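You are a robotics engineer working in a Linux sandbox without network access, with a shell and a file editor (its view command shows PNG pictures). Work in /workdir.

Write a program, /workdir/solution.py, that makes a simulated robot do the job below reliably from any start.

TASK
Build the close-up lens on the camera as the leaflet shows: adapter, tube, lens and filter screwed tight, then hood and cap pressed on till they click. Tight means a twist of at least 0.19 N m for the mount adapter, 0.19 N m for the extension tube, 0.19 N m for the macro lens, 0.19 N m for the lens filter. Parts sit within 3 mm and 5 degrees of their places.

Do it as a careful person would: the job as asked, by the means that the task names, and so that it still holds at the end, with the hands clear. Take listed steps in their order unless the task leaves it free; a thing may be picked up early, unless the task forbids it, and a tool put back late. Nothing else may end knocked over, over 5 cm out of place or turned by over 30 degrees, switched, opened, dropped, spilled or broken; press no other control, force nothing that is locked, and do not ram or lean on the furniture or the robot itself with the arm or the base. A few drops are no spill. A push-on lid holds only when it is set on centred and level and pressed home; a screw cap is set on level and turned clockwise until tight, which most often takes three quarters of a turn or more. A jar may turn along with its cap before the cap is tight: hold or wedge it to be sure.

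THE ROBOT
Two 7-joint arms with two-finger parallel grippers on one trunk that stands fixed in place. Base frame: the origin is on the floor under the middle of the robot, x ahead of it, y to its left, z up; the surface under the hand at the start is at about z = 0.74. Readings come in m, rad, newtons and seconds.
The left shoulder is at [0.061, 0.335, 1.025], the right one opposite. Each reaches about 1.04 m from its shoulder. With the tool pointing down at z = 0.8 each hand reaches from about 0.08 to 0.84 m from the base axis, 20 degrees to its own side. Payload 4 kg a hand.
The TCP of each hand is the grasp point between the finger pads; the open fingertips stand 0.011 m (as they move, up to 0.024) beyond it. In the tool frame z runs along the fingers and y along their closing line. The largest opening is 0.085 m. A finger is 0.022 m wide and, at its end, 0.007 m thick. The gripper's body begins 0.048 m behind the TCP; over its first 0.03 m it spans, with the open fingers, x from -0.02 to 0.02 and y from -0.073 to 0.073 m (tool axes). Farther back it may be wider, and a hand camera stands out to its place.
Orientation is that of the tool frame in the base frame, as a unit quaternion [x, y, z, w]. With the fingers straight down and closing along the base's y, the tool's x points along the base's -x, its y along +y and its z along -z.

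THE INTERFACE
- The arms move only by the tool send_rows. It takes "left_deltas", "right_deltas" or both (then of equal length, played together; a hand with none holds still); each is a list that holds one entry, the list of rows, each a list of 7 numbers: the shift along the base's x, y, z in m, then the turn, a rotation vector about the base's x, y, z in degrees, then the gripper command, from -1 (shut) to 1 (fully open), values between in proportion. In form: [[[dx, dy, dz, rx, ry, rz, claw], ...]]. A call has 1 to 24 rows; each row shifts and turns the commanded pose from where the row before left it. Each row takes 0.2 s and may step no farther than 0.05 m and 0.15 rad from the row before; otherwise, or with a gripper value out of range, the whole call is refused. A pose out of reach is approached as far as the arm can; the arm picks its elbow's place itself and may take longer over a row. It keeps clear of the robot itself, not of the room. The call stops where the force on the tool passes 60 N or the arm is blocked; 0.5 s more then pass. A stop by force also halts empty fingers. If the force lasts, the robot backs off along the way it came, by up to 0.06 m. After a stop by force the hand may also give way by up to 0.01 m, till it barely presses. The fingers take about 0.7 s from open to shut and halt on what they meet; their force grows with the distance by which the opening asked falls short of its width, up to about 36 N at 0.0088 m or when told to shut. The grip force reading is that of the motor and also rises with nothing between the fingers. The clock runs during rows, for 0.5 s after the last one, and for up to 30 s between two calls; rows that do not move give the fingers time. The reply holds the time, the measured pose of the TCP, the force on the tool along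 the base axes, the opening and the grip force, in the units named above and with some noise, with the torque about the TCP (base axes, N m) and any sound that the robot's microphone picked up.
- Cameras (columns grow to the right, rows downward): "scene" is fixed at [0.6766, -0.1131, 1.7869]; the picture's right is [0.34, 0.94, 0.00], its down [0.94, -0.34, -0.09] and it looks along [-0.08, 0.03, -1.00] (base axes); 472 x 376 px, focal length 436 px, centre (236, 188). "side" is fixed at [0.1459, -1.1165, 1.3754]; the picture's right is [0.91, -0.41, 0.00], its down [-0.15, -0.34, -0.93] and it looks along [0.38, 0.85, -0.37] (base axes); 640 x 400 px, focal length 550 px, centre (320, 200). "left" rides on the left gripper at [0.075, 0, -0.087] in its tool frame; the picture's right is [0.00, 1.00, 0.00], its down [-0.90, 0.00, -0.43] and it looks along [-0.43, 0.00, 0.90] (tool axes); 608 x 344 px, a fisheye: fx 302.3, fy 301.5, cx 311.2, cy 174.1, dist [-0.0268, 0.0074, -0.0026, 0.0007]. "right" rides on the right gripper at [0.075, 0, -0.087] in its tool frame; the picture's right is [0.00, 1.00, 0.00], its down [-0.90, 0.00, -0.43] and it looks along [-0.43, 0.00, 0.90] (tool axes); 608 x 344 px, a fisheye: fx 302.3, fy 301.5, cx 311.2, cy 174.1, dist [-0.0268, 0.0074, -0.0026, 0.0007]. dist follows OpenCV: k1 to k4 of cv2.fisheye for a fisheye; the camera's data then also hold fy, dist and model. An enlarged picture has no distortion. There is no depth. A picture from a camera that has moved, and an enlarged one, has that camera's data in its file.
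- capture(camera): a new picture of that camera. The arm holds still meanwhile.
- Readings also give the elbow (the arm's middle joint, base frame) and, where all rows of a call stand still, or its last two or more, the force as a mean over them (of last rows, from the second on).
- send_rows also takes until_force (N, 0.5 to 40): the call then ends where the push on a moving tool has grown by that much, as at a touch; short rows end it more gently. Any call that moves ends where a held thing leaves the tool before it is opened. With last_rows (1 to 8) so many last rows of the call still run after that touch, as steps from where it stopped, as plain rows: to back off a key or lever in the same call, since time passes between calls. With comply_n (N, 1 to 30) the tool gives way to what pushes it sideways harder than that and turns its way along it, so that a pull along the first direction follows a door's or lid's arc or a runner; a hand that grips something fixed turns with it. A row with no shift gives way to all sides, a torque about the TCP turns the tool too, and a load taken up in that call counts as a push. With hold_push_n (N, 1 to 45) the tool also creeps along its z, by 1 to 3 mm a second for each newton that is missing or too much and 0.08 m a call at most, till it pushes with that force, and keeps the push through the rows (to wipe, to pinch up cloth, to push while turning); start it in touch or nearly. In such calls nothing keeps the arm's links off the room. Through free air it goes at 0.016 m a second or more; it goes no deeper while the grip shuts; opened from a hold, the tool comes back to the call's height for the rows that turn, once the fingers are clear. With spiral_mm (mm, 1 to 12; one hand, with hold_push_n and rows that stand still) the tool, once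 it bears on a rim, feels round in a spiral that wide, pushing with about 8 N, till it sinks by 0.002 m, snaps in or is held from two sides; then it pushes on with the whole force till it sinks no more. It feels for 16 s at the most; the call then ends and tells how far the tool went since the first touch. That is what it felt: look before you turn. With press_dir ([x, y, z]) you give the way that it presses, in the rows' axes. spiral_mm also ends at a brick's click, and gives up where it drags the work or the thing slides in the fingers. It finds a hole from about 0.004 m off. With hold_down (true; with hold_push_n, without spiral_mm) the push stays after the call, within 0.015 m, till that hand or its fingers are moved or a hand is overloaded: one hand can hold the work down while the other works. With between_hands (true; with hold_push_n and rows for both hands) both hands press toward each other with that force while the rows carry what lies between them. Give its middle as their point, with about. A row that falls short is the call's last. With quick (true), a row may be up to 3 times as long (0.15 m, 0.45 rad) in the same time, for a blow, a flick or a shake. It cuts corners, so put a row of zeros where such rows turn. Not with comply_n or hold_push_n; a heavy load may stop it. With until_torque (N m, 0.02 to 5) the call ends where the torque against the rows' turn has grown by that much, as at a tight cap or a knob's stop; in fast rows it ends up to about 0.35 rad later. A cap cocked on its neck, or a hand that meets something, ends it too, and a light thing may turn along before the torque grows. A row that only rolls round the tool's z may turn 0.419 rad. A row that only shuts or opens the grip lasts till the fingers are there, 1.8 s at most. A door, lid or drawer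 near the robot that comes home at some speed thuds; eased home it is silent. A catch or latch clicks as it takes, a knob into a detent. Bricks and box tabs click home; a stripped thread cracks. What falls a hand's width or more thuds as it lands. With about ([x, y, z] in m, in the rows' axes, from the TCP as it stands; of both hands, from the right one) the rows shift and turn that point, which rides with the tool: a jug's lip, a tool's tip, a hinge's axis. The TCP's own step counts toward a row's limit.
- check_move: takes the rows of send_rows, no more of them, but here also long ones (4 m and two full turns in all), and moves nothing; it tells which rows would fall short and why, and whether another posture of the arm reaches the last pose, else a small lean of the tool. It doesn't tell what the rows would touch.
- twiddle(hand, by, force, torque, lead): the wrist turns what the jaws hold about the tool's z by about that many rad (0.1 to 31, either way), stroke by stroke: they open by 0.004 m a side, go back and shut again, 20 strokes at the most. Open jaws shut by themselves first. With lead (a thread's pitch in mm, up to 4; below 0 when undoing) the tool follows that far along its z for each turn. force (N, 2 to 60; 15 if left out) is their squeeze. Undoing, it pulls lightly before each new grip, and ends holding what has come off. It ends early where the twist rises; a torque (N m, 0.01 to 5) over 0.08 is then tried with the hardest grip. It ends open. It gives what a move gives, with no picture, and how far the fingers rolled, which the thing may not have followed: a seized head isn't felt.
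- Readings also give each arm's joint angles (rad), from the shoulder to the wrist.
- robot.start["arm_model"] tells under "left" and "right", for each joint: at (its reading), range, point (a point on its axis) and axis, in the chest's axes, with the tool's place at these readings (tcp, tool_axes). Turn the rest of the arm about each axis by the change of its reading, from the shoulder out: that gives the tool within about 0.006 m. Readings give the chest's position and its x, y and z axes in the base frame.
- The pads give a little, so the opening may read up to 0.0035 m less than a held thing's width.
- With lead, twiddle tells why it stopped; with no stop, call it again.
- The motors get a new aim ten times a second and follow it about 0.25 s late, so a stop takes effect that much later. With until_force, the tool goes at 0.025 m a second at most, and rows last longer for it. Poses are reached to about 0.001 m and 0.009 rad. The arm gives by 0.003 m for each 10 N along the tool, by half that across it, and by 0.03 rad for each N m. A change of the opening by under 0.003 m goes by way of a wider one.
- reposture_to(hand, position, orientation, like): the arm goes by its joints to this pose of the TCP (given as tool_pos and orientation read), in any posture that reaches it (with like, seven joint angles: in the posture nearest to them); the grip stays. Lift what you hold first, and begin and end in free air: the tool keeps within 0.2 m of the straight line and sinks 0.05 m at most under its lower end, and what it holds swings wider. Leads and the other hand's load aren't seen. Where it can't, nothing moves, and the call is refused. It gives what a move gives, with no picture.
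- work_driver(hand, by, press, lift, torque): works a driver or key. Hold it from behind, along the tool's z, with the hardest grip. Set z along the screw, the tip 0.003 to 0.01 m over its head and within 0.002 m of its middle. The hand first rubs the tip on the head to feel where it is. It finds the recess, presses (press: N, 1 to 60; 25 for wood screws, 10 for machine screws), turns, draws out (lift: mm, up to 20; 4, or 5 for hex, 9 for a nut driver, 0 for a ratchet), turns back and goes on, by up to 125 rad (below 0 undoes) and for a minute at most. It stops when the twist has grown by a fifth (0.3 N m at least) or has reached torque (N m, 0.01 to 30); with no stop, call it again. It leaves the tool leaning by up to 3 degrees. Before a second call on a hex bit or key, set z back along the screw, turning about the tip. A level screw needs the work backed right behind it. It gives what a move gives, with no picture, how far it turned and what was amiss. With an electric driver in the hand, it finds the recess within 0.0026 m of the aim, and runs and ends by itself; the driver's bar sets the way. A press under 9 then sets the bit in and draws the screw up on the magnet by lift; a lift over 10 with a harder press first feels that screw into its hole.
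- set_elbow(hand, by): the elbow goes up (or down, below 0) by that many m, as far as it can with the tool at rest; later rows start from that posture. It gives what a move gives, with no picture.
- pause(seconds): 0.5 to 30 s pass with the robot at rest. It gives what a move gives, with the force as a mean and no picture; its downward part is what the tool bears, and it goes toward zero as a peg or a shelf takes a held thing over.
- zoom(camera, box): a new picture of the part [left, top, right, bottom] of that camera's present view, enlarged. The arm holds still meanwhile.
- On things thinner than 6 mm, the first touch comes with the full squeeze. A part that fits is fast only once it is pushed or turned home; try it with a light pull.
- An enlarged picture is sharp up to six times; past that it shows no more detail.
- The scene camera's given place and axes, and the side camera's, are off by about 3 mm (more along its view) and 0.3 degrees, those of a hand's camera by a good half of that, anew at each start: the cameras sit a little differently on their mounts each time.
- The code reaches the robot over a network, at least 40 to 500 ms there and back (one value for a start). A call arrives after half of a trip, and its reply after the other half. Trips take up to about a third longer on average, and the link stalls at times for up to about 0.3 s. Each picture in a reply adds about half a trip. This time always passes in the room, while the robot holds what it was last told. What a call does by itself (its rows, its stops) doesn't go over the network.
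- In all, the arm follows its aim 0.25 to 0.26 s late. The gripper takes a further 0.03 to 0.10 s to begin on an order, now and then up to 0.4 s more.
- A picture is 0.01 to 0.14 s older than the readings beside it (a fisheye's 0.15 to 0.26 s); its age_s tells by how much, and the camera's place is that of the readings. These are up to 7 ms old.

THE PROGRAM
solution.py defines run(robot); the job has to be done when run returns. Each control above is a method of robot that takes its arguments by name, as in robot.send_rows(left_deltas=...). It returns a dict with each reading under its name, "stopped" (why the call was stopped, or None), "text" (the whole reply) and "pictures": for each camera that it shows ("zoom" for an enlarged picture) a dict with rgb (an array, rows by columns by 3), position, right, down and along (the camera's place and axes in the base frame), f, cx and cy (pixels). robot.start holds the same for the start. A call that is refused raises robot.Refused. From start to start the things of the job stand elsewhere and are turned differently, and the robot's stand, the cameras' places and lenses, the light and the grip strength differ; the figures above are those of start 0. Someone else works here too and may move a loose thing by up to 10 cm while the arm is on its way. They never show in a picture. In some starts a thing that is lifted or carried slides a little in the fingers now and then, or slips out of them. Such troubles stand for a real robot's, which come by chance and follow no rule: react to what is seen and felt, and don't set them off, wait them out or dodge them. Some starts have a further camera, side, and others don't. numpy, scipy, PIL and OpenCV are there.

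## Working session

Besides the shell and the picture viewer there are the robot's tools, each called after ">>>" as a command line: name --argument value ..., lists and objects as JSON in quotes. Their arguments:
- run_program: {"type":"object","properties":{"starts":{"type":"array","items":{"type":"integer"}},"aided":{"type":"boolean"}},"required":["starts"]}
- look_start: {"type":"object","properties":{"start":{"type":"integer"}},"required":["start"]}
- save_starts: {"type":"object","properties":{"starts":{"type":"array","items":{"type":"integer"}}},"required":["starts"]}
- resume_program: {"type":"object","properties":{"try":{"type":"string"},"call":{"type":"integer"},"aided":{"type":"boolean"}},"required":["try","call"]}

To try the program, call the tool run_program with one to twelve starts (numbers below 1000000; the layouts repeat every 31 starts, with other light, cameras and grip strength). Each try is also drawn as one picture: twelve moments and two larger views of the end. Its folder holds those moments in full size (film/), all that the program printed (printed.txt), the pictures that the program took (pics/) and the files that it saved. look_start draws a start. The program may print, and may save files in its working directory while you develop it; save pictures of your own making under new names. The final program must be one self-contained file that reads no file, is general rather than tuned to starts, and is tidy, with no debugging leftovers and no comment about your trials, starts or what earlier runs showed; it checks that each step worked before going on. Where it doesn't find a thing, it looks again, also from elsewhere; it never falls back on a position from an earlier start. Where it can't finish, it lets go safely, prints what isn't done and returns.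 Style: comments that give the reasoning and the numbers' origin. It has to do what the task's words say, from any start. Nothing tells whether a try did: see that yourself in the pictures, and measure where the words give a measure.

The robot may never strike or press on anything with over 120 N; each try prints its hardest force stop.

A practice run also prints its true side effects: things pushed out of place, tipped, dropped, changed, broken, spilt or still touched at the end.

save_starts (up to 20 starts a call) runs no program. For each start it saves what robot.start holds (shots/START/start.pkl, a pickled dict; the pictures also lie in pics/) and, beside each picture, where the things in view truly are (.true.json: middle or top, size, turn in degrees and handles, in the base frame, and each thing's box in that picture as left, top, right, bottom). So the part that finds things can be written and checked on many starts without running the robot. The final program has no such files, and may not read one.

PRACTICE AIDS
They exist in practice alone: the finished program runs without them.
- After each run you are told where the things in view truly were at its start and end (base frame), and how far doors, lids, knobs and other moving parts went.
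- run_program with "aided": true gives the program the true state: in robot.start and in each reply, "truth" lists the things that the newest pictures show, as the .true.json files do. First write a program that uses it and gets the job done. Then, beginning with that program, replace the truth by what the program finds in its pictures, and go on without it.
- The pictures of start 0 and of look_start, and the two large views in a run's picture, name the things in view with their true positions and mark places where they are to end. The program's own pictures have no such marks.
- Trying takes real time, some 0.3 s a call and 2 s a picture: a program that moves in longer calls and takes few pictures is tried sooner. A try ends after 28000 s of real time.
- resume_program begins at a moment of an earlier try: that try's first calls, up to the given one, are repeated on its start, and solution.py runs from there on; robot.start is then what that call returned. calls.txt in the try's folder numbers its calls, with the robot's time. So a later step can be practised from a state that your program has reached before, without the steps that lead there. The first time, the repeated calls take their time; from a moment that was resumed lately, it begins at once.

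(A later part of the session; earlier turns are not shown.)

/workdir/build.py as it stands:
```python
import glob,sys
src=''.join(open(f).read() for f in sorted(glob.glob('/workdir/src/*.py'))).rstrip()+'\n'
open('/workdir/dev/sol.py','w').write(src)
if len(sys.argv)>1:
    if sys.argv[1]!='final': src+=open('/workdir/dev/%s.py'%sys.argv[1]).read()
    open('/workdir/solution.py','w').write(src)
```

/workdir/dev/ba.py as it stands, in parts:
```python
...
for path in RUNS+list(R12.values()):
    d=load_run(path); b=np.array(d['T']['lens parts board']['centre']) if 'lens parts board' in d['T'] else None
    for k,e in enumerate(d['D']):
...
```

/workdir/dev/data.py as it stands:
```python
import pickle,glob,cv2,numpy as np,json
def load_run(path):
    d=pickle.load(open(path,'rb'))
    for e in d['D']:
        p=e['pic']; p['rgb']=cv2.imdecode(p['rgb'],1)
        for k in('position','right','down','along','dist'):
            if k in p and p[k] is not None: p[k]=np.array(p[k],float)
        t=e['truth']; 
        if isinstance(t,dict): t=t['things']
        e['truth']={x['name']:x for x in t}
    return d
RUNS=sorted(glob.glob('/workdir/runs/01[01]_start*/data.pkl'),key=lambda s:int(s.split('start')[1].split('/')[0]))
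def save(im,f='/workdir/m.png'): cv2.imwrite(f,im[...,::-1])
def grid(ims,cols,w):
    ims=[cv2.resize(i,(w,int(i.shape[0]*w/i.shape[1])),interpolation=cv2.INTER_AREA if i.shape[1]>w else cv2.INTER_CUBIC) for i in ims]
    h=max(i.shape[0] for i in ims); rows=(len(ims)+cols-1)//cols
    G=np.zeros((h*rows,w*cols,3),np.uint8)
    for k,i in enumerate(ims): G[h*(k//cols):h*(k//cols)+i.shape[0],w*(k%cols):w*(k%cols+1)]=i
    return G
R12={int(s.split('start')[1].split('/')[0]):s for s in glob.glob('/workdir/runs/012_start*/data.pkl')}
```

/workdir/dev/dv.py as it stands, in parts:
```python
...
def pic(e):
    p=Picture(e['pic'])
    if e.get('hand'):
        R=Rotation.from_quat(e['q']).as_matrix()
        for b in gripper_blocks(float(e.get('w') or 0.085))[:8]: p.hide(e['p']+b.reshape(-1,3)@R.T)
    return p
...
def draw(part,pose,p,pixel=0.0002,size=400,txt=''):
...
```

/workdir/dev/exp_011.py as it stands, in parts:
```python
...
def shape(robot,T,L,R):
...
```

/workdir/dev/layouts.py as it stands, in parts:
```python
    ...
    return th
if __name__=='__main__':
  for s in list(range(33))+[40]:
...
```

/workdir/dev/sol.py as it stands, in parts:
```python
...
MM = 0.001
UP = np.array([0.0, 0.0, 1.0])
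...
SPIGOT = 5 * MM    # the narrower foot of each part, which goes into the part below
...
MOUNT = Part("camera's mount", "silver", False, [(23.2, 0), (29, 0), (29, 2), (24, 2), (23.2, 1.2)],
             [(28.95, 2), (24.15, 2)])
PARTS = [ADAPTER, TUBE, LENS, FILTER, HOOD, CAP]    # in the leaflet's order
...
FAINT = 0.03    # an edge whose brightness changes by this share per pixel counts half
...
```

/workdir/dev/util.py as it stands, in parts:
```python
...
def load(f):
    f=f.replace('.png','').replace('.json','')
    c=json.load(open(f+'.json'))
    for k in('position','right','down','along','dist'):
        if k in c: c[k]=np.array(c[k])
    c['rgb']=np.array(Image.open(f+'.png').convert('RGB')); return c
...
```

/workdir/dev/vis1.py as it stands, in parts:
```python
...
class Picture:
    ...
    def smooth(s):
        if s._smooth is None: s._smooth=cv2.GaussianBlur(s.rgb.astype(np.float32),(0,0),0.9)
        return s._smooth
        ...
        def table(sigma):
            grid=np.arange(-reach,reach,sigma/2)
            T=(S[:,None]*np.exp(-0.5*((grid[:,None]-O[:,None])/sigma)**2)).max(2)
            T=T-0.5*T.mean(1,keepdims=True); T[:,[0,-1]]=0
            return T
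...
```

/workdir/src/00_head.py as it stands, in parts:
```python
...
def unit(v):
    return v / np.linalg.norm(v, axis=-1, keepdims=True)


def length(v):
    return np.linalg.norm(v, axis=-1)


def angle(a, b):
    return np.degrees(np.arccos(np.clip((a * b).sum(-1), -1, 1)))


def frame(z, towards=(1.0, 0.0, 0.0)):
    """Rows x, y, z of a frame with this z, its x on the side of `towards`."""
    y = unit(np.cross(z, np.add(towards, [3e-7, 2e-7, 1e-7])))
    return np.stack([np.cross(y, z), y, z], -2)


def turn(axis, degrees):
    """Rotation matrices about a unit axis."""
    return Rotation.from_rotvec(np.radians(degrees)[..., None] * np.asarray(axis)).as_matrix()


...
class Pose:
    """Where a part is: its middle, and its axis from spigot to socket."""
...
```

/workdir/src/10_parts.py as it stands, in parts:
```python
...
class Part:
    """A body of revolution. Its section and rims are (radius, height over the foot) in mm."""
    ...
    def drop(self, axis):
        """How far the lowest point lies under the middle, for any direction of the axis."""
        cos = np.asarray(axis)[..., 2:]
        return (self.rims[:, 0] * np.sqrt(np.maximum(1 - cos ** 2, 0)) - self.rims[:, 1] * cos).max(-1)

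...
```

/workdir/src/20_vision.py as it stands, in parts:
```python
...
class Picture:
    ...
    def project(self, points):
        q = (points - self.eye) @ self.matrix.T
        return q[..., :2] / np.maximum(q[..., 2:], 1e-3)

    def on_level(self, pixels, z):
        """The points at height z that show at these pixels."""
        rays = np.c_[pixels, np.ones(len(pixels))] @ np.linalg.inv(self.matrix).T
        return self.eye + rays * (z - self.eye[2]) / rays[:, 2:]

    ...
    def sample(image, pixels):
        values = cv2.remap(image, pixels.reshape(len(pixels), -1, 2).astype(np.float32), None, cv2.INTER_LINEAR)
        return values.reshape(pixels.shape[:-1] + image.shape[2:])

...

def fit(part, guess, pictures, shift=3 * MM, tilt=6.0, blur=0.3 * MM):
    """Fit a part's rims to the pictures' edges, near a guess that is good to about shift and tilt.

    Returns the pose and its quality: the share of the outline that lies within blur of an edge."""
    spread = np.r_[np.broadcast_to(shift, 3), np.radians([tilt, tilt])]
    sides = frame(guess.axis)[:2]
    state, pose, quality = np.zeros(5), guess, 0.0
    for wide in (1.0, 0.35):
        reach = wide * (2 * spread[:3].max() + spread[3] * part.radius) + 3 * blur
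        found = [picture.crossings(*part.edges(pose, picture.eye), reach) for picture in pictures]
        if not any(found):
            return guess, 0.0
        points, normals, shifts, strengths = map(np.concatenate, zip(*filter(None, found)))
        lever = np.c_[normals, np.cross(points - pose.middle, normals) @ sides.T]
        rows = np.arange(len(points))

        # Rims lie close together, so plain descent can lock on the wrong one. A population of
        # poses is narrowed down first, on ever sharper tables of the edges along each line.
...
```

View /workdir/m.png

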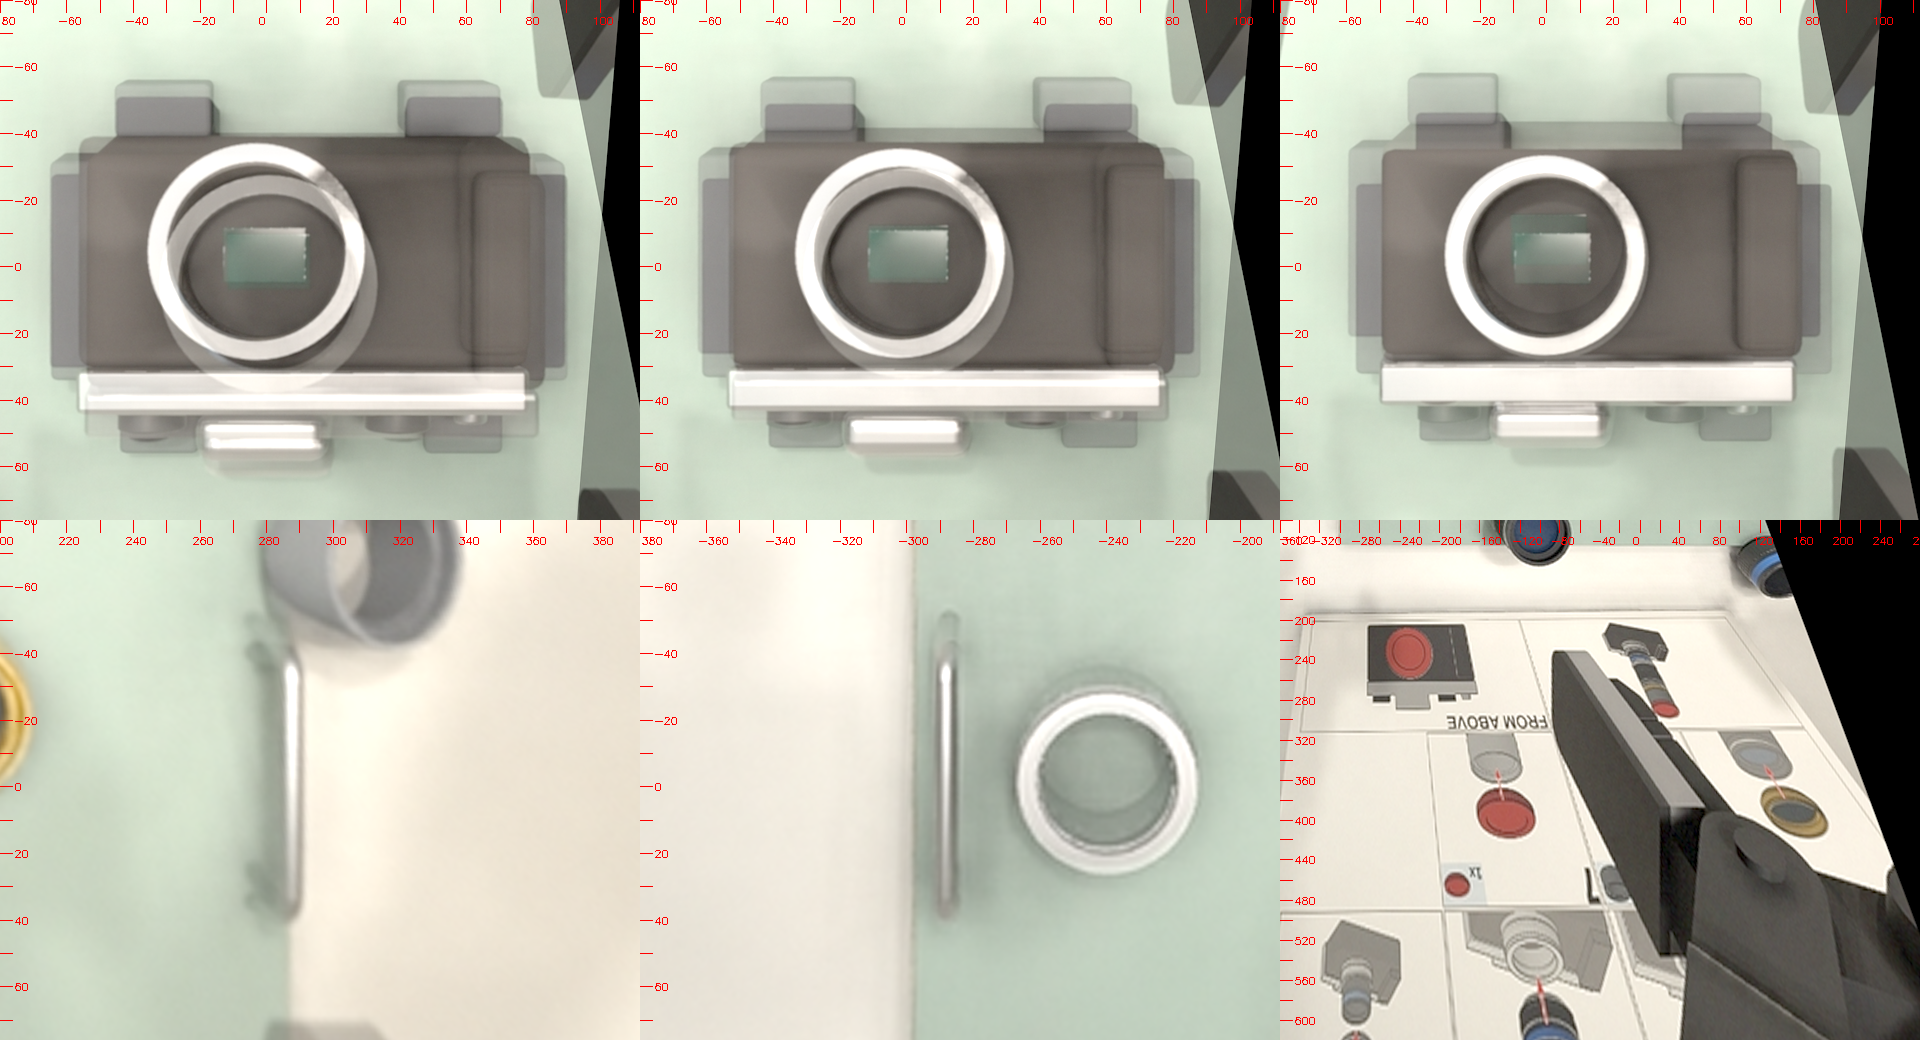

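```bash
cd /workdir/src; cat > 30_site.py <<'E'

# ------------------------------------------------------------------------------------ workplace

TABLE = 0.74                  # from the task
BOARD = TABLE + 11 * MM       # this and the sizes below were measured in pictures from two sides
MOUNT_TOP = BOARD + 45 * MM
MOUNT_ON_BOARD = np.array([-4 * MM, 0.0])
OVER_LOOSE_PARTS = BOARD + 75 * MM    # clears a standing lens, wherever someone may have put it

# What stands fast on the board, in mm from its middle: x from, x to, y from, y to, height over the table.
BOARD_BLOCKS = [(-120, 120, -300, 300, 11),    # the board
                (-54, 54, -62, 86, 22),        # the camera's cradle
                (-35, 41, -50, 75, 51),        # its body
                (41, 55, -38, 68, 47),         # its prism and dials
                (-35, 28, 55, 75, 60)]         # its grip
HANDLES = [(-45, 45, -291.5, -284.5, 42), (-45, 45, 284.5, 291.5, 42)]
LEAFLET_FOOT, LEAFLET_SLOPE = 180 * MM, 1.4    # it leans back from behind the board
SIDE_CLUTTER, CLUTTER_HEIGHT = 430 * MM, 120 * MM    # other things lie beyond the board's ends


class HeightMap:
    """The height of whatever stands on the table, on a grid of 1 mm."""

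    CORNER, SHAPE = np.array([0.15, -0.8]), (950, 1600)
    MARGINS = np.array([1, 2.5, 5, 10]) * MM

    def __init__(self, heights):
        self.heights, self.widened = heights, {}

    @classmethod
    def cells(cls, points):
        cells = np.clip((points[..., :2] - cls.CORNER) / MM + 0.5, 0, np.subtract(cls.SHAPE, 1)).astype(int)
        return cells[..., 0], cells[..., 1]

    def gap(self, points, margin):
        """The least height of the points (last axis but one) over all that is within margin."""
        if margin not in self.widened:
            disc = cv2.getStructuringElement(cv2.MORPH_ELLIPSE, (2 * int(margin / MM + 0.5) + 1,) * 2)
            self.widened[margin] = cv2.dilate(self.heights, disc)
        return (points[..., 2] - self.widened[margin][self.cells(points)]).min(-1)

    def room(self, points):
        """The widest margin that the points keep; downward, 1 mm and a third of it will do."""
        return np.max([margin * (self.gap(points, margin) > MM + margin / 3) for margin in self.MARGINS], 0)


class Site:
    """What is known of the workplace: the board, the parts fastened so far and the loose ones."""

    def __init__(self, middle, heading):
        self.place_board(middle, heading)
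        self.built = []
        self.loose = {}

    def place_board(self, middle, heading):
        self.axes = turn(UP, heading)[:2, :2]
        self.centre = middle + self.axes @ MOUNT_ON_BOARD    # the axis of the mount and of the stack

    def on_board(self, xy):
        return (xy - self.centre) @ self.axes + MOUNT_ON_BOARD

    def from_board(self, xy):
        return (np.asarray(xy) - MOUNT_ON_BOARD) @ self.axes.T + self.centre

    def home(self, part, raised=0.0):
        """The pose of the mount, or of a part once it is fastened."""
        stack = PARTS[:PARTS.index(part) + 1] if part in PARTS else []
        top = MOUNT_TOP + sum(p.height - SPIGOT for p in stack)
        return Pose([*self.centre, top - part.height / 2 + raised])

    @property
    def top_part(self):
        return self.built[-1] if self.built else MOUNT

    def under_handle(self, part, pose):
        x, y = self.on_board(part.skin(pose)[:, :2]).T / MM
        return pose.middle[2] < TABLE + 34 * MM and any(
            ((x > x0) & (x < x1) & (y > y0) & (y < y1)).any() for x0, x1, y0, y1, _ in HANDLES)

    def height_map(self, without=(), stack=None):
        """The heights of everything but the parts in `without`, with the stack built up to `stack`."""
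        x = HeightMap.CORNER[0] + MM * np.arange(HeightMap.SHAPE[0])[:, None]
        y = HeightMap.CORNER[1] + MM * np.arange(HeightMap.SHAPE[1])
        middle = self.from_board([0, 0])
        heights = TABLE + np.maximum(np.clip((x - middle[0] - LEAFLET_FOOT) * LEAFLET_SLOPE, 0, 0.27),
                                     (np.abs(y - middle[1]) > SIDE_CLUTTER) * CLUTTER_HEIGHT).astype(np.float32)
        for x0, x1, y0, y1, height in BOARD_BLOCKS + HANDLES:
            corners = self.from_board(MM * np.array([(x0, y0), (x1, y0), (x1, y1), (x0, y1)]))
            cv2.fillConvexPoly(heights, np.column_stack(HeightMap.cells(corners)[::-1]).astype(np.int32),
                               TABLE + height * MM)
        stack = stack or self.top_part
        things = [(p, self.home(p)) for p in ([MOUNT] + PARTS)[:([MOUNT] + PARTS).index(stack) + 1]]
        for part, pose in things + [item for item in self.loose.items() if item[0] not in without]:
            skin = part.skin(pose, 0.7 * MM)
            np.maximum.at(heights, HeightMap.cells(skin), skin[:, 2])
        return HeightMap(heights)


def find_board(picture):
    """The middle and heading of the board, the one big green thing, or None."""
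    white = np.percentile(picture.smooth.reshape(-1, 3), 85, axis=0)
    colour = picture.smooth / white + 0.03
    green = (colour[..., 1] > 1.08 * colour[..., 0]) & (colour[..., 1] > 0.98 * colour[..., 2])
    green = cv2.morphologyEx(green.astype(np.uint8), cv2.MORPH_OPEN, np.ones((5, 5), np.uint8))
    outlines, _ = cv2.findContours(green, cv2.RETR_EXTERNAL, cv2.CHAIN_APPROX_NONE)
    for outline in outlines:
        points = picture.on_level(outline[:, 0], BOARD)[:, :2]
        middle, sides, heading = cv2.minAreaRect(points.astype(np.float32))
        if np.abs(np.sort(sides) - [0.24, 0.6]).max() < 0.03:
            return np.array(middle), (heading + 90 * (sides[0] > sides[1]) + 90) % 180 - 90
    return None

E
cat > 40_search.py <<'E'

# --------------------------------------------------------------------------------------- search

def search_axes():
    """Directions for a part's axis, about 12 degrees apart, with upright and lying among them."""
    axes = []
    for tilt in np.radians(np.linspace(0, 180, 15)):
        around = np.linspace(0, 2 * np.pi, max(1, 4 * round(8 * np.sin(tilt))), endpoint=False)
        axes += [(np.sin(tilt) * np.cos(a), np.sin(tilt) * np.sin(a), np.cos(tilt)) for a in around]
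    return np.array(axes)


class PlanView:
    """A picture's edges, seen from straight above on a grid of 2 mm and sorted by direction."""

    LEVEL, STEP, TILE, BORDER = BOARD + 15 * MM, 2 * MM, 24, 70

    def __init__(self, picture, corner, shape):
        self.eye = picture.eye
        self.corner = corner - self.BORDER * self.STEP
        size = tuple(2 * (n + 2 * self.BORDER) for n in shape[::-1])
        warp = picture.matrix @ np.c_[[0, MM, 0], [MM, 0, 0], [*self.corner, self.LEVEL] - self.eye]
        rgb, usable = (cv2.warpPerspective(image, warp, size, flags=cv2.INTER_LINEAR | cv2.WARP_INVERSE_MAP)
                       for image in (picture.smooth, picture.usable))
        usable = cv2.erode(usable, np.ones((5, 5), np.uint8))
        self.usable = cv2.blur(usable[::2, ::2].astype(np.float32), (25, 25))

        dx, dy = (cv2.Sobel(rgb, cv2.CV_32F, *order, scale=1 / 8) for order in ((0, 1), (1, 0)))
        xx, yy, xy = (cv2.transform(a * b, np.ones((1, 3)) / 3) for a, b in ((dx, dx), (dy, dy), (dx, dy)))
        change, normal = np.sqrt(xx + yy), 0.5 * np.arctan2(2 * xy, xx - yy)
        row, column = np.indices(change.shape, np.float32)
        crest = usable > 0
        for side in (-1, 1):
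            crest &= change >= cv2.remap(change, column + side * np.sin(normal), row + side * np.cos(normal),
                                         cv2.INTER_LINEAR)
        contrast = change / (cv2.transform(rgb, np.ones((1, 3)) / 3) + 20)
        strength = crest * contrast ** 2 / (contrast ** 2 + FAINT ** 2)
        edges = []
        for direction in np.arange(8, dtype=np.float32) * np.pi / 8:
            near = cv2.dilate(strength * np.maximum(np.cos(2 * (normal - direction)), 0) ** 2, np.ones((3, 3)))
            edges.append(cv2.GaussianBlur(near, (0, 0), 0.8)[::2, ::2])
        edges = np.array(edges)
        clutter = np.array([cv2.blur(e, (7, 7)) for e in edges])

        # Colours are judged against the white table. The board has red/green = 0.86 and
        # green/blue = 1.04; the cap reaches red/green = 2.4 and the filter green/blue = 1.7.
        white = np.percentile(picture.smooth[picture.usable > 0][::7], 85, axis=0)
        r, g, b = np.moveaxis(rgb[::2, ::2] / white + 0.03, 2, 0)
        red, gold = (r > 1.45 * g) & (g < 1.3 * b), (g > 1.25 * b) & (r > 1.3 * b)
        masks = {"red": red, "gold": gold, "black": (r + g + b < 1.3) & ~red & ~gold,
                 "silver": (r + g + b > 0.9) & (edges.max(0) > 0.25) & ~red & ~gold}
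        self.windows, self.coloured = {}, {}
        for colour, mask in masks.items():
            mask = mask.astype(np.float32) * usable[::2, ::2]
            self.coloured[colour] = cv2.blur(mask, (31, 31))
            weighted = edges * (0.4 + 0.6 * cv2.dilate(mask, np.ones((3, 3)))) - 0.5 * clutter
            self.windows[colour] = np.lib.stride_tricks.sliding_window_view(
                (100 * weighted).astype(np.int8), (self.TILE, self.TILE), (1, 2))

    def flatten(self, points):
        """Where on the grid these points show."""
        along = (self.LEVEL - self.eye[2]) / (points[..., 2:] - self.eye[2])
        return (self.eye[:2] + (points[..., :2] - self.eye[:2]) * along - self.corner) / self.STEP

    def tile(self, layer, middle):
        """The piece of a layer that lies behind the tile around this point."""
        row, column = np.clip(np.round(self.flatten(middle)).astype(int) - self.TILE // 2,
                              0, np.subtract(layer.shape, self.TILE))
        return layer[row:row + self.TILE, column:column + self.TILE]

    def match(self, colour, outlines, middles, axes):
        """How well each axis (first index) fits the edges at each place of the tile around middles."""
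        towards = unit(self.eye - middles)
        outline = outlines[np.round(angle(axes, towards) / 5).astype(int)]
        ends = self.flatten(middles[:, None] + outline @ frame(axes, towards)).astype(np.float32)
        at, run = ends[:, 0::2], ends[:, 1::2] - ends[:, 0::2]
        direction = np.round(np.arctan2(run[..., 0], -run[..., 1]) * 8 / np.pi).astype(int) % 8
        windows = self.windows[colour]
        at = np.clip(np.round(at).astype(int) - self.TILE // 2, 0, np.subtract(windows.shape[1:3], 1))
        return windows[direction, at[..., 0], at[..., 1]].sum(1, dtype=np.int16) / np.float32(100 * at.shape[1])


def search_outlines(part, count=56):
    """For every 5 degrees between axis and line of sight: short strokes along what shows of a part."""
    outlines = []
    for view in np.radians(np.arange(0, 181, 5)):
        sight = np.array([np.sin(view), 0, np.cos(view)])
        points, tangents = part.edges(Pose([0, 0, 0]), 0.45 * sight)
        share = np.cumsum(length(np.cross(tangents, sight)))
        chosen = np.searchsorted(share, (np.arange(count) + 0.5) / count * share[-1])
        outlines.append(np.stack([points[chosen], points[chosen] + MM * tangents[chosen]], 1).reshape(-1, 3))
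    return np.array(outlines)


def search(site, parts, pictures, low, high, extra_levels=()):
    """Guesses at where the parts lie between the corners low and high: {part: [(score, pose)]}.

    The outline of each part, in every attitude and resting on each level that is near, is slid
    over all pictures at once. A flat picture of a part on the leaflet fits only one of them."""
    side = PlanView.TILE * PlanView.STEP
    tiles = np.ceil((high - low) / side).astype(int)
    views = [PlanView(picture, low, tiles * PlanView.TILE) for picture in pictures]
    axes, ground = search_axes(), site.height_map(without=PARTS).heights
    guesses = {part: [] for part in parts}
    for part in parts:
        outlines, drops = search_outlines(part), part.drop(axes)
        for tile in itertools.product(*map(range, tiles)):
            xy = low + (np.array(tile) + 0.5) * side
            row, column = HeightMap.cells(xy)
            near = ground[max(row - 50, 0):row + 50, max(column - 50, 0):column + 50]
            levels = [z for z in TABLE + MM * np.array([0, 11, 51]) if (np.abs(near - z) < 0.1 * MM).sum() > 200]
            for level in levels + list(extra_levels):
                typical = np.array([*xy, level + 20 * MM])
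                seeing = [view for view in views if view.tile(view.usable, typical).max() > 0.6]
                if not any(view.tile(view.coloured[part.colour], typical).max() > 0.07 for view in seeing):
                    continue
                middles = np.c_[np.tile(xy, (len(axes), 1)), level + drops]
                score = sum(view.match(part.colour, outlines, middles, axes) for view in seeing)
                score /= 0.4 + sum(view.tile(view.usable, typical) for view in seeing)
                for sense in (1, -1):    # a ring looks much the same either way up
                    half = np.where(sense * axes[:, 2:, None] > -0.01, score, -1)
                    k, *at = np.unravel_index(half.argmax(), half.shape)
                    shift = (np.array(at) - PlanView.TILE // 2) * PlanView.STEP
                    guesses[part].append((half.max(), Pose(middles[k] + [*shift, 0], axes[k])))
        guesses[part].sort(key=lambda guess: -guess[0])
    return guesses

E
cd ..; python3 build.py; sed -i 's/\[:8\]: p.hide/[:9]: p.hide/' dev/dv.py; cat > dev/t2.py <<'E'
from dv import *
import multiprocessing as mp
cv2.setNumThreads(1)
TAG=sys.argv[1].split(',')
def one(path):
    d=load_run(path); b=np.array(d['T']['lens parts board']['centre'])[:2]; E=[e for e in d['D'] if e['tag'] in TAG]
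    if not E: return None
    sc=[e for e in d['D'] if e['tag']=='scene'][-1]; fb=find_board(pic(sc))
    site=Site(b,0.); P=[pic(e) for e in E]; T={}
    for e in E: T.update(e['truth'])
    t0=time.time(); G=search(site,PARTS,P,b+[-.3,-.42],b+[.2,.42]); out='%s %.1fs board %s %s\n'%(path[14:-9],time.time()-t0,fb and (fb[0]-b)*1000,fb and round(fb[1],2))
    for part in PARTS:
        if part.name not in T: continue
        t=T[part.name]; ok=[length(g[1].middle-t['centre'])<.007 and abs(g[1].tilt-t['tilt'])<16 for g in G[part]]
        r=ok.index(True) if any(ok) else -1; far=[g[0] for g in G[part] if length(g[1].middle-t['centre'])>.02]
        out+='   %s t%d r%d %.2f/%.2f'%(part.name.split()[1][:3],t['tilt'],r,G[part][r][0],far[0] if far else 0)
    return path,out,{p.name:[(s,q.middle,q.axis) for s,q in g] for p,g in G.items()}
if __name__=='__main__':
    R={}
    with mp.Pool(2) as pool:
        for r in pool.imap(one,(RUNS+[R12[k] for k in(21,29,16,24,25,15,11)])[int(sys.argv[2]) if len(sys.argv)>2 else 0:]):
            if r: print(r[1],flush=True); R[r[0]]=r[2]
    pickle.dump(R,open('/tmp/search_%s.pkl'%sys.argv[1],'wb'))
E
cd dev; OMP_NUM_THREADS=1 timeout 560 python3 t2.py survey
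```

```text
011_start1 28.9s board [ 8.029 -6.381] 0.09
   ada t0 r6 0.24/0.28   tub t0 r2 0.34/0.35   len t0 r1 0.28/0.20   fil t0 r0 0.42/0.09   hoo t0 r0 0.39/0.31   cap t27 r1 0.27/0.16
010_start2 26.3s board [4.189 3.378] -0.24
   ada t0 r0 0.36/0.35   tub t0 r0 0.31/0.25   len t0 r0 0.39/0.23   fil t23 r0 0.35/0.05   hoo t23 r1 0.30/0.32   cap t0 r0 0.31/0.15
010_start3 25.7s board [3.017 3.079] 0.04
   ada t0 r7 0.26/0.30   tub t30 r-1 0.02/0.23   len t8 r0 0.30/0.18   fil t0 r1 0.34/0.08   hoo t0 r0 0.28/0.27   cap t0 r0 0.34/0.22
011_start5 26.1s board [-5.056  5.282] -0.17
   ada t8 r0 0.37/0.33   tub t0 r0 0.34/0.25   len t0 r0 0.31/0.25   fil t0 r0 0.47/0.13   hoo t17 r6 0.24/0.33   cap t0 r0 0.33/0.16
011_start7 24.1s board [2.646 0.365] -0.13
   ada t0 r0 0.35/0.32   tub t22 r0 0.34/0.33   len t0 r0 0.35/0.24   fil t22 r0 0.38/0.14   hoo t0 r0 0.40/0.30   cap t0 r1 0.30/0.13
010_start9 22.3s board [10.546  8.529] -0.07
   ada t0 r0 0.42/0.27   tub t24 r1 0.31/0.28   len t59 r0 0.29/0.20   fil t0 r0 0.43/0.15   hoo t0 r0 0.36/0.30   cap t19 r2 0.20/0.15
011_start10 22.5s board [ 3.07  -4.208] 0.15
   ada t0 r0 0.43/0.26   tub t0 r0 0.31/0.30   len t0 r0 0.32/0.19   fil t28 r0 0.41/0.10   hoo t0 r0 0.37/0.28   cap t0 r0 0.36/0.14
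010_start12 23.0s board [2.52  9.557] -0.07
   ada t20 r2 0.30/0.33   tub t9 r0 0.30/0.29   len t17 r-1 0.03/0.24   fil t0 r0 0.44/0.13   hoo t0 r0 0.33/0.30   cap t0 r3 0.30/0.14
010_start13 22.5s board [1.637 7.854] -0.44
   ada t23 r1 0.34/0.36   tub t28 r0 0.28/0.28   len t59 r0 0.19/0.19   fil t0 r1 0.28/0.08   hoo t0 r0 0.28/0.27   cap t7 r2 0.17/0.14
011_start14 21.8s board [-1.271  1.369] -0.32
   ada t0 r9 0.31/0.35   tub t0 r0 0.34/0.33   len t0 r1 0.27/0.25   fil t0 r3 0.38/0.25   hoo t0 r7 0.30/0.32   cap t0 r0 0.37/0.13
011_start17 21.0s board [ 1.928 -2.184] -0.16
   ada t0 r7 0.24/0.27   tub t29 r0 0.31/0.24   len t0 r0 0.32/0.20   fil t0 r0 0.38/0.13   hoo t0 r0 0.34/0.29   cap t27 r1 0.31/0.16
010_start19 20.7s board [-2.028 -2.644] -0.07
   ada t20 r6 0.34/0.36   tub t26 r2 0.33/0.36   len t55 r0 0.24/0.24   fil t0 r0 0.41/0.13   hoo t17 r0 0.38/0.26   cap t0 r1 0.34/0.16
010_start22 21.0s board [ 9.474 -5.742] 0.05
   ada t0 r0 0.43/0.30   tub t0 r1 0.30/0.28   len t70 r0 0.24/0.20   fil t0 r0 0.45/0.17   hoo t0 r0 0.33/0.30   cap t0 r-1 0.02/0.15
011_start23 22.5s board [-1.639  7.012] -0.14
   ada t0 r23 0.21/0.30   tub t0 r0 0.32/0.30   len t0 r3 0.28/0.28   fil t28 r0 0.37/0.10   hoo t0 r1 0.32/0.31   cap t29 r1 0.29/0.17
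010_start26 21.0s board [ 8.801 -0.05 ] -0.06
   ada t27 r11 0.29/0.53   tub t26 r2 0.29/0.37   len t90 r0 0.28/0.22   fil t16 r0 0.46/0.13   hoo t0 r6 0.25/0.47   cap t0 r1 0.28/0.15
011_start28 19.9s board [-7.53   1.625] 0.31
   ada t0 r0 0.41/0.29   tub t9 r1 0.31/0.29   len t0 r0 0.29/0.25   fil t0 r0 0.38/0.17   hoo t0 r0 0.35/0.31   cap t0 r1 0.30/0.16
010_start30 22.8s board [-0.879  4.271] 0.11
   ada t30 r34 0.23/0.32   tub t0 r4 0.28/0.27   len t0 r0 0.33/0.20   fil t0 r0 0.35/0.10   hoo t0 r0 0.31/0.30   cap t15 r2 0.26/0.14
012_start21 22.4s board [2.326 2.085] -0.25
   ada t0 r0 0.35/0.31   tub t25 r0 0.29/0.25   len t0 r1 0.27/0.22   fil t0 r0 0.41/0.11   hoo t20 r2 0.28/0.29   cap t19 r0 0.35/0.15
012_start29 21.8s board [-0.731 -3.25 ] -0.06
   ada t90 r9 0.28/0.33   tub t0 r2 0.27/0.27   len t0 r0 0.30/0.21   fil t0 r0 0.31/0.08   hoo t0 r6 0.28/0.32   cap t180 r0 0.47/0.14
012_start16 25.4s board [-2.262  5.612] -0.33
   ada t0 r0 0.32/0.32   tub t23 r0 0.33/0.24   len t0 r0 0.32/0.26   fil t0 r0 0.36/0.13   hoo t180 r24 0.19/0.30   cap t180 r0 0.46/0.13
012_start24 19.3s board [ 5.05  -2.154] -0.02
   ada t0 r0 0.34/0.32   tub t18 r2 0.23/0.28   len t180 r0 0.28/0.21   fil t0 r1 0.29/0.11   hoo t180 r0 0.30/0.22   cap t0 r1 0.26/0.17
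012_start25 20.4s board [ 0.073 -5.289] 0.32
   ada t16 r66 0.18/0.32   tub t180 r6 0.25/0.31   len t180 r0 0.28/0.22   fil t0 r0 0.35/0.08   hoo t0 r0 0.34/0.24   cap t7 r1 0.36/0.13
012_start15 21.6s board [ 8.421 -6.256] 0.14
   ada t0 r3 0.29/0.30   tub t0 r0 0.26/0.25   len t90 r0 0.33/0.19   fil t0 r0 0.40/0.06   hoo t19 r1 0.28/0.27   cap t7 r0 0.38/0.17
012_start11 20.4s board [6.317 1.85 ] 0.09
   ada t8 r56 0.21/0.35   tub t18 r6 0.29/0.35   len t90 r0 0.29/0.27   fil t29 r1 0.38/0.13   hoo t0 r0 0.39/0.30   cap t0 r0 0.36/0.15
```

```bash
cd /workdir/dev; cat > /tmp/a.py <<'E'
import sys; sys.path.insert(0,'/workdir/dev')
from dv import *
import cProfile,pstats
cv2.setNumThreads(1)
d=load_run(RUNS[0]); b=np.array(d['T']['lens parts board']['centre'])[:2]; P=[pic(e) for e in d['D'] if e['tag']=='survey']
cProfile.run("search(Site(b,0.),PARTS,P,b+[-.3,-.42],b+[.2,.42])",'/tmp/prof'); pstats.Stats('/tmp/prof').sort_stats('tottime').print_stats(10)
E
OMP_NUM_THREADS=1 python3 /tmp/a.py | head -30
```

```text
Mon Dec 21 19:57:04 2026    /tmp/prof

         879381 function calls in 27.569 seconds

   Ordered by: internal time
   List reduced from 179 to 10 due to restriction <10>

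   ncalls  tottime  percall  cumtime  percall filename:lineno(function)
     1949   12.591    0.006   23.168    0.012 /workdir/dev/sol.py:507(match)
    25413    5.207    0.000    5.207    0.000 {method 'reduce' of 'numpy.ufunc' objects}
    13841    3.692    0.000    3.692    0.000 /workdir/dev/sol.py:496(flatten)
        1    0.752    0.752   27.565   27.565 /workdir/dev/sol.py:531(search)
        4    0.562    0.141    1.241    0.310 /workdir/dev/sol.py:454(__init__)
    17739    0.386    0.000    0.386    0.000 {method 'round' of 'numpy.ndarray' objects}
    30530    0.337    0.000    0.337    0.000 {method 'astype' of 'numpy.ndarray' objects}
     1259    0.321    0.000   23.728    0.019 {built-in method builtins.sum}
      222    0.260    0.001    0.640    0.003 /workdir/dev/sol.py:122(edges)
```

```bash
cd /workdir; python3 - <<'E'
s=open('src/40_search.py').read()
a=s.index("def search(site")
s=s[:a]+'''def guesses(site, part, views, low, tiles, levels):
    """Rough poses of a part, the best first.

    Its outline, in every attitude and resting on each level that is near, is slid over all views
    at once. A flat picture of a part, as on the leaflet, cannot fit more than one of them."""
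    axes, outlines = search_axes(), search_outlines(part)
    ground, drops, found = site.height_map(without=PARTS), part.drop(axes), []
    for tile in itertools.product(*map(range, tiles)):
        xy = low + (np.array(tile) + 0.5) * PlanView.TILE * PlanView.STEP
        row, column = HeightMap.cells(xy)
        near = ground.heights[max(row - 50, 0):row + 50, max(column - 50, 0):column + 50]
        for level in levels or [z for z in RESTING_LEVELS if (np.abs(near - z) < 0.1 * MM).sum() > 200]:
            typical = np.array([*xy, level + 20 * MM])
            seeing = [view for view in views if view.tile(view.usable, typical).max() > 0.6]
            if not any(view.tile(view.coloured[part.colour], typical).max() > 0.07 for view in seeing):
                continue
            weight = 0.4 + sum(view.tile(view.usable, typical) for view in seeing)
            middles = np.c_[np.tile(xy, (len(axes), 1)), level + drops]
            # A quarter of the outline is enough to sort out most attitudes.
            rough = sum(view.match(part.colour, outlines[:, ::4], middles, axes) for view in seeing) / weight
            order = np.argsort(-rough.max((1, 2)))
            for sense in (1, -1):    # a ring looks much the same either way up, so both are kept
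                few = order[sense * axes[order, 2] > -0.01][:16]
                score = sum(view.match(part.colour, outlines, middles[few], axes[few]) for view in seeing) / weight
                k, *at = np.unravel_index(score.argmax(), score.shape)
                shift = (np.array(at) - PlanView.TILE // 2) * PlanView.STEP
                found.append((score.max(), Pose(middles[few[k]] + [*shift, 0], axes[few[k]])))
    return [pose for score, pose in sorted(found, key=lambda guess: -guess[0]) if score > 0.1]


def overlap(part, pose, other, other_pose):
    """Whether two parts would reach more than 5 mm into each other."""
    points = part.skin(pose) - other_pose.middle
    along = points @ other_pose.axis
    inside = np.minimum(other.radius - np.sqrt(np.maximum(length(points) ** 2 - along ** 2, 0)),
                        other.height / 2 - np.abs(along))
    return inside.max() > 5 * MM or length(pose.middle - other_pose.middle) < 12 * MM


def search(site, parts, pictures, low, high, levels=(), ruled_out=()):
    """Find parts between the corners low and high. Returns {part: pose} of those that were found."""
    tiles = np.ceil((high - low) / (PlanView.TILE * PlanView.STEP)).astype(int)
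    views = [PlanView(picture, low, tiles * PlanView.TILE) for picture in pictures]
    fixed = site.height_map(without=PARTS, handles=False)
    found = {}
    # The easy colours go first, and what they take is not offered to the others again.
    for colour in ("red", "gold", "black", "silver"):
        group = [part for part in parts if part.colour == colour]
        choices = []
        for part in group:
            tried, fitted = [], [(0.0, None)]
            for guess in guesses(site, part, views, low, tiles, levels):
                if (len(tried) == 12 or fixed.gap(part.skin(guess), 0) < -12 * MM
                        or any(overlap(part, guess, *taken) for taken in found.items())
                        or any(length(guess.middle - pose.middle) < 8 * MM and angle(guess.axis, pose.axis) < 15
                               for pose in tried + [pose for other, pose in ruled_out if other is part])):
                    continue
                tried.append(guess)
                pose, quality = fit(part, guess, pictures, 4 * MM, 9.0, 0.7 * MM, count=32)
                DBG.append((part,guess,pose,quality))
                if quality > 0.3:
                    fitted.append((quality, pose))
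            choices.append([(part, quality, pose) for quality, pose in fitted])
        for choice in sorted(itertools.product(*choices), key=lambda c: -sum(quality for _, quality, _ in c)):
            placed = [(part, pose) for part, _, pose in choice if pose]
            if not any(overlap(*a, *b) for a, b in itertools.combinations(placed, 2)):
                found.update(placed)
                break
    return found
DBG=[]

'''
s=s.replace("""        outline = outlines[np.round(angle(axes, towards) / 5).astype(int)]
        ends = self.flatten(middles[:, None] + outline @ frame(axes, towards)).astype(np.float32)
        at, run = ends[:, 0::2], ends[:, 1::2] - ends[:, 0::2]
""","""        strokes = outlines[np.round(angle(axes, towards) / 5).astype(int)].reshape(len(axes), -1, 3)
        ends = self.flatten(middles[:, None] + strokes @ frame(axes, towards))
        at, run = ends[:, 0::2], ends[:, 1::2] - ends[:, 0::2]
""").replace("MM * tangents[chosen]], 1).reshape(-1, 3))","MM * tangents[chosen]], 1))")
open('src/40_search.py','w').write(s)
s=open('src/30_site.py').read()
s=s.replace("def height_map(self, without=(), stack=None):","def height_map(self, without=(), stack=None, handles=True):").replace("in BOARD_BLOCKS + HANDLES:","in BOARD_BLOCKS + HANDLES * handles:")
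s=s.replace("LEAFLET_FOOT, ","RESTING_LEVELS = TABLE + MM * np.array([0, 11, 51])    # table, board, camera\nLEAFLET_FOOT, ",1)
open('src/30_site.py','w').write(s)
s=open('src/20_vision.py').read()
s=s.replace("blur=0.3 * MM):","blur=0.3 * MM, count=48):").replace("part.edges(pose, picture.eye)","part.edges(pose, picture.eye, count)")
open('src/20_vision.py','w').write(s)
E
python3 build.py; cat >> dev/dv.py <<'E'
BA=pickle.load(open('/workdir/dev/ba.pkl','rb'))
def cpic(path,e):
    k=(path,e['hand'])
    if k in BA['idx']:
        p=e['pic']; x=BA['x'][BA['idx'][k]:][:7]; A=np.array([p['right'],p['down'],p['along']])
        e=dict(e); e['pic']=dict(p,position=p['position']+(x[:3]+np.cross(x[3:6],[0,0,.13]))@A)
    return pic(e)
E
cp /tmp/ba.pkl dev/; cat > dev/t2.py <<'E'
from dv import *
import multiprocessing as mp
cv2.setNumThreads(1)
TAG=sys.argv[1].split(',')
def one(path):
    d=load_run(path); b=np.array(d['T']['lens parts board']['centre'])[:2]; E=[e for e in d['D'] if e['tag'] in TAG]
    if not E: return None
    site=Site(b,0.); P=[cpic(path,e) for e in E]; T={}
    for e in E: T.update(e['truth'])
    sol.DBG.clear()
    t0=time.time(); G=search(site,PARTS,P,b+[-.3,-.42],b+[.2,.42]); out='%-12s %2.0fs'%(path[14:-9],time.time()-t0)
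    for part in PARTS:
        if part.name not in T: continue
        t=T[part.name]; good=lambda g:length(g.middle-t['centre'])<.004 and abs(g.tilt-t['tilt'])<8
        L=[x for x in sol.DBG if x[0] is part]; qg=max([x[3] for x in L if good(x[2])],default=0)
        near=max([x[3] for x in L if not good(x[2]) and length(x[2].middle-t['centre'])<.02],default=0); far=max([x[3] for x in L if length(x[2].middle-t['centre'])>.02],default=0)
        out+=' |%s%3d %s %2d/%2d/%2d'%(part.name.split()[1][:3],t['tilt'],'  ' if part in G and good(G[part]) else 'XX',qg*100,near*100,far*100)
    return path,out,[(x[0].name,x[1].middle,x[1].axis,x[2].middle,x[2].axis,x[3]) for x in sol.DBG]
if __name__=='__main__':
    R={}
    with mp.Pool(2) as pool:
        for r in pool.imap(one,(RUNS+[R12[k] for k in(21,29,16,24,25,15,11)])[int(sys.argv[2]) if len(sys.argv)>2 else 0:]):
            if r: print(r[1],flush=True); R[r[0]]=r[2]
    pickle.dump(R,open('/tmp/search_%s.pkl'%sys.argv[1],'wb'))
E
cd dev; OMP_NUM_THREADS=1 timeout 570 python3 t2.py survey
```

```text
011_start1   22s |ada  0 XX 44/29/56 |tub  0    50/44/37 |len  0    50/45/33 |fil  0    48/46/ 0 |hoo  0    48/37/41 |cap 27 XX  0/57/26
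010_start2   22s |ada  0 XX 54/39/54 |tub  0    54/36/34 |len  0    58/51/27 |fil 23    51/51/ 0 |hoo 23    47/43/42 |cap  0 XX  0/49/ 0
010_start3   19s |ada  0 XX 45/33/53 |tub 30    44/33/36 |len  8 XX 43/47/31 |fil  0    51/42/ 0 |hoo  0    49/36/36 |cap  0 XX 48/49/40
011_start5   20s |ada  8    56/44/50 |tub  0    49/37/33 |len  0    53/52/30 |fil  0    57/54/18 |hoo 17    45/33/43 |cap  0    43/40/16
011_start7   22s |ada  0    59/36/57 |tub 22    54/48/41 |len  0    62/54/37 |fil 22    47/39/35 |hoo  0    55/44/43 |cap  0 XX 43/52/ 0
010_start9   20s |ada  0    62/43/53 |tub 24 XX  0/41/36 |len 59    49/35/33 |fil  0    44/40/26 |hoo  0    47/34/41 |cap 19 XX  0/47/32
011_start10  18s |ada  0 XX  0/56/39 |tub  0    44/40/32 |len  0    54/46/28 |fil 28    48/47/ 0 |hoo  0    49/35/35 |cap  0 XX 45/49/ 0
010_start12  16s |ada 20 XX 49/34/56 |tub  9    55/45/39 |len 17 XX 58/58/31 |fil  0    58/48/16 |hoo  0    48/36/44 |cap  0 XX 43/45/16
010_start13  19s |ada 23    52/38/49 |tub 28    39/31/39 |len 59 XX  0/35/33 |fil  0    49/48/ 0 |hoo  0    50/41/34 |cap  7 XX 30/38/22
011_start14  18s |ada  0 XX 54/37/57 |tub  0    58/43/44 |len  0    56/50/40 |fil  0    59/49/35 |hoo  0    55/49/48 |cap  0    48/45/21
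011_start17  21s |ada  0 XX  0/49/60 |tub 29    50/36/38 |len  0    54/50/33 |fil  0    50/43/27 |hoo  0    53/39/47 |cap 27 XX 55/62/19
010_start19  19s |ada 20 XX 46/34/57 |tub 26    40/36/47 |len 55    42/37/41 |fil  0 XX  0/58/14 |hoo 17    66/50/41 |cap  0    43/42/25
010_start22  19s |ada  0    63/53/45 |tub  0    50/42/40 |len 70    51/40/30 |fil  0    57/49/39 |hoo  0    51/42/44 |cap  0    47/43/16
011_start23  21s |ada  0 XX 34/ 0/54 |tub  0    54/42/39 |len  0    56/49/38 |fil 28    57/41/16 |hoo  0    52/41/42 |cap 29    52/49/21
010_start26  18s |ada 27 XX 46/33/49 |tub 26 XX 43/48/37 |len 90    48/33/33 |fil 16    55/49/15 |hoo  0    49/42/44 |cap  0 XX 45/50/23
011_start28  17s |ada  0    60/55/50 |tub  9    45/45/47 |len  0    57/53/31 |fil  0    51/44/29 |hoo  0 XX 46/35/48 |cap  0 XX 45/54/ 0
010_start30  17s |ada 30 XX 36/ 0/52 |tub  0    53/43/41 |len  0    56/50/39 |fil  0    49/42/21 |hoo  0    52/43/42 |cap 15    47/44/ 0
012_start21  17s |ada  0    55/38/53 |tub 25 XX 38/41/33 |len  0    47/45/27 |fil  0 XX  0/51/16 |hoo 20    49/40/40 |cap 19    46/43/ 0
012_start29  16s |ada 90 XX 40/ 0/48 |tub  0 XX 36/36/34 |len  0 XX  0/48/30 |fil  0    37/37/ 0 |hoo  0    43/32/38 |cap180    52/43/19
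012_start16  18s |ada  0 XX  0/49/61 |tub 23 XX 42/44/40 |len  0    51/45/39 |fil  0    49/42/20 |hoo180    51/ 0/44 |cap180    49/41/ 0
012_start24  16s |ada  0 XX 50/38/52 |tub 18 XX 34/38/42 |len180    54/49/29 |fil  0    45/44/22 |hoo180    53/47/41 |cap  0 XX 40/41/22
012_start25  17s |ada 16 XX  0/ 0/52 |tub180    48/43/40 |len180    62/53/33 |fil  0    54/43/ 0 |hoo  0    50/36/38 |cap  7 XX  0/48/13
012_start15  19s |ada  0 XX  0/42/37 |tub  0    48/38/44 |len 90    54/44/31 |fil  0 XX  0/53/ 0 |hoo 19 XX  0/46/50 |cap  7    44/41/ 0
012_start11  19s |ada  8 XX  0/ 0/53 |tub 18    55/42/48 |len 90    64/51/42 |fil 29 XX  0/53/16 |hoo  0    62/49/47 |cap  0 XX 47/49/18
```

```bash
cd /workdir/dev; cat > /tmp/a.py <<'E'
import sys; sys.path.insert(0,'/workdir/dev')
from dv import *
R=pickle.load(open('/tmp/search_survey.pkl','rb')); ims=[]
for path in (RUNS[0],RUNS[6],RUNS[13],RUNS[16],R12[25],R12[11],R12[15]):
    d=load_run(path); E=[e for e in d['D'] if e['tag']=='survey']; P=[cpic(path,e) for e in E]; T={}
    for e in E: T.update(e['truth'])
    t=T['mount adapter']; L=sorted([x for x in R[path] if x[0]=='mount adapter'],key=lambda x:-x[5]); b=np.array(d['T']['lens parts board']['centre'])*[1,1,0]
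    print(path,t['centre'],t['tilt']); print('   ',[(Pose(x[3]-b,x[4]),round(x[5],2)) for x in L[:5]])
    def vis(m): return sorted(P,key=lambda p:-p.sample(cv2.blur(p.usable.astype('f4'),(41,41)),p.project(m)[None,None])[0,0]+length(p.eye-m))
    for p in vis(np.array(t['centre']))[:3]: ims.append(draw(MOUNT,Pose(np.array(t['centre'])+[0,0,0]),p,.0004,250,str(t['tilt'])) if 0 else draw(Part('x','',0,[(0,0),(1,0),(1,1)],[(.1,1)]),Pose(t['centre']),p,.0004,250,str(t['tilt'])))
    for x in L[:4]: ims.append(draw(ADAPTER,Pose(x[3],x[4]),vis(x[3])[0],.0004,250,'%.2f'%x[5]))
save(grid(ims,7,250))
E
python3 /tmp/a.py
```

```text
/workdir/runs/011_start1/data.pkl [0.751, -0.221, 0.76] 0
    [((10.0 -285.9 768.5 tilt 59.9 az -90), np.float64(0.57)), ((3.2 -288.4 765.0 tilt 119.1 az 91), np.float64(0.55)), ((-18.3 -283.5 773.5 tilt 119.3 az 90), np.float64(0.53)), ((-17.7 -286.2 768.8 tilt 119.2 az 90), np.float64(0.52)), ((1.7 -306.3 761.7 tilt 59.3 az -90), np.float64(0.46))]
/workdir/runs/011_start10/data.pkl [0.5, -0.232, 0.749] 0
    [((-148.5 -164.8 750.0 tilt 12.3 az 127), np.float64(0.57)), ((-148.4 -164.4 748.9 tilt 10.9 az 138), np.float64(0.56)), ((-148.4 -164.4 749.3 tilt 10.9 az 137), np.float64(0.55)), ((-150.1 -162.3 766.5 tilt 172.6 az -68), np.float64(0.48)), ((-148.7 -164.0 753.0 tilt 165.8 az -27), np.float64(0.45))]
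/workdir/runs/011_start23/data.pkl [0.712, 0.028, 0.76] 0
    [((-15.3 295.4 778.9 tilt 71.9 az 90), np.float64(0.55)), ((-15.2 281.0 781.0 tilt 108.2 az -90), np.float64(0.53)), ((-0.2 284.0 771.9 tilt 108.3 az -90), np.float64(0.53)), ((-14.9 284.2 771.3 tilt 108.4 az -90), np.float64(0.53)), ((-10.8 -285.9 777.8 tilt 78.6 az -90), np.float64(0.52))]
/workdir/runs/010_start30/data.pkl [0.725, 0.13, 0.759] 30
    [((-6.9 289.8 756.0 tilt 113.8 az -90), np.float64(0.52)), ((-0.4 280.8 775.1 tilt 113.5 az -91), np.float64(0.47)), ((-16.1 280.2 776.8 tilt 113.7 az -90), np.float64(0.46)), ((-6.0 282.2 771.3 tilt 65.2 az 90), np.float64(0.46)), ((-72.8 276.0 776.7 tilt 65.8 az 90), np.float64(0.45))]
/workdir/runs/012_start25/data.pkl [0.789, -0.146, 0.755] 16
    [((-14.9 285.2 779.7 tilt 78.0 az 90), np.float64(0.52)), ((8.7 285.4 779.1 tilt 78.1 az 91), np.float64(0.5)), ((114.5 10.3 779.0 tilt 118.5 az 180), np.float64(0.46)), ((3.1 304.9 778.8 tilt 102.0 az -90), np.float64(0.46)), ((-15.5 304.5 780.3 tilt 102.1 az -90), np.float64(0.46))]
/workdir/runs/012_start11/data.pkl [0.744, -0.102, 0.752] 8
    [((-21.2 283.8 779.6 tilt 77.8 az 90), np.float64(0.54)), ((41.4 -304.1 770.0 tilt 107.3 az 90), np.float64(0.5)), ((-3.4 284.5 777.8 tilt 101.4 az -90), np.float64(0.5)), ((-13.5 284.5 777.7 tilt 101.2 az -90), np.float64(0.48)), ((-13.1 286.4 768.7 tilt 101.3 az -90), np.float64(0.47))]
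/workdir/runs/012_start15/data.pkl [0.671, 0.249, 0.76] 0
    [((23.5 172.8 767.0 tilt 15.8 az -145), np.float64(0.42)), ((22.8 171.0 760.2 tilt 171.0 az -127), np.float64(0.37)), ((-16.0 -292.1 775.7 tilt 88.2 az -91), np.float64(0.37)), ((-121.8 -210.1 780.7 tilt 106.1 az -180), np.float64(0.37)), ((-1.8 -292.6 769.7 tilt 87.6 az -90), np.float64(0.34))]
```

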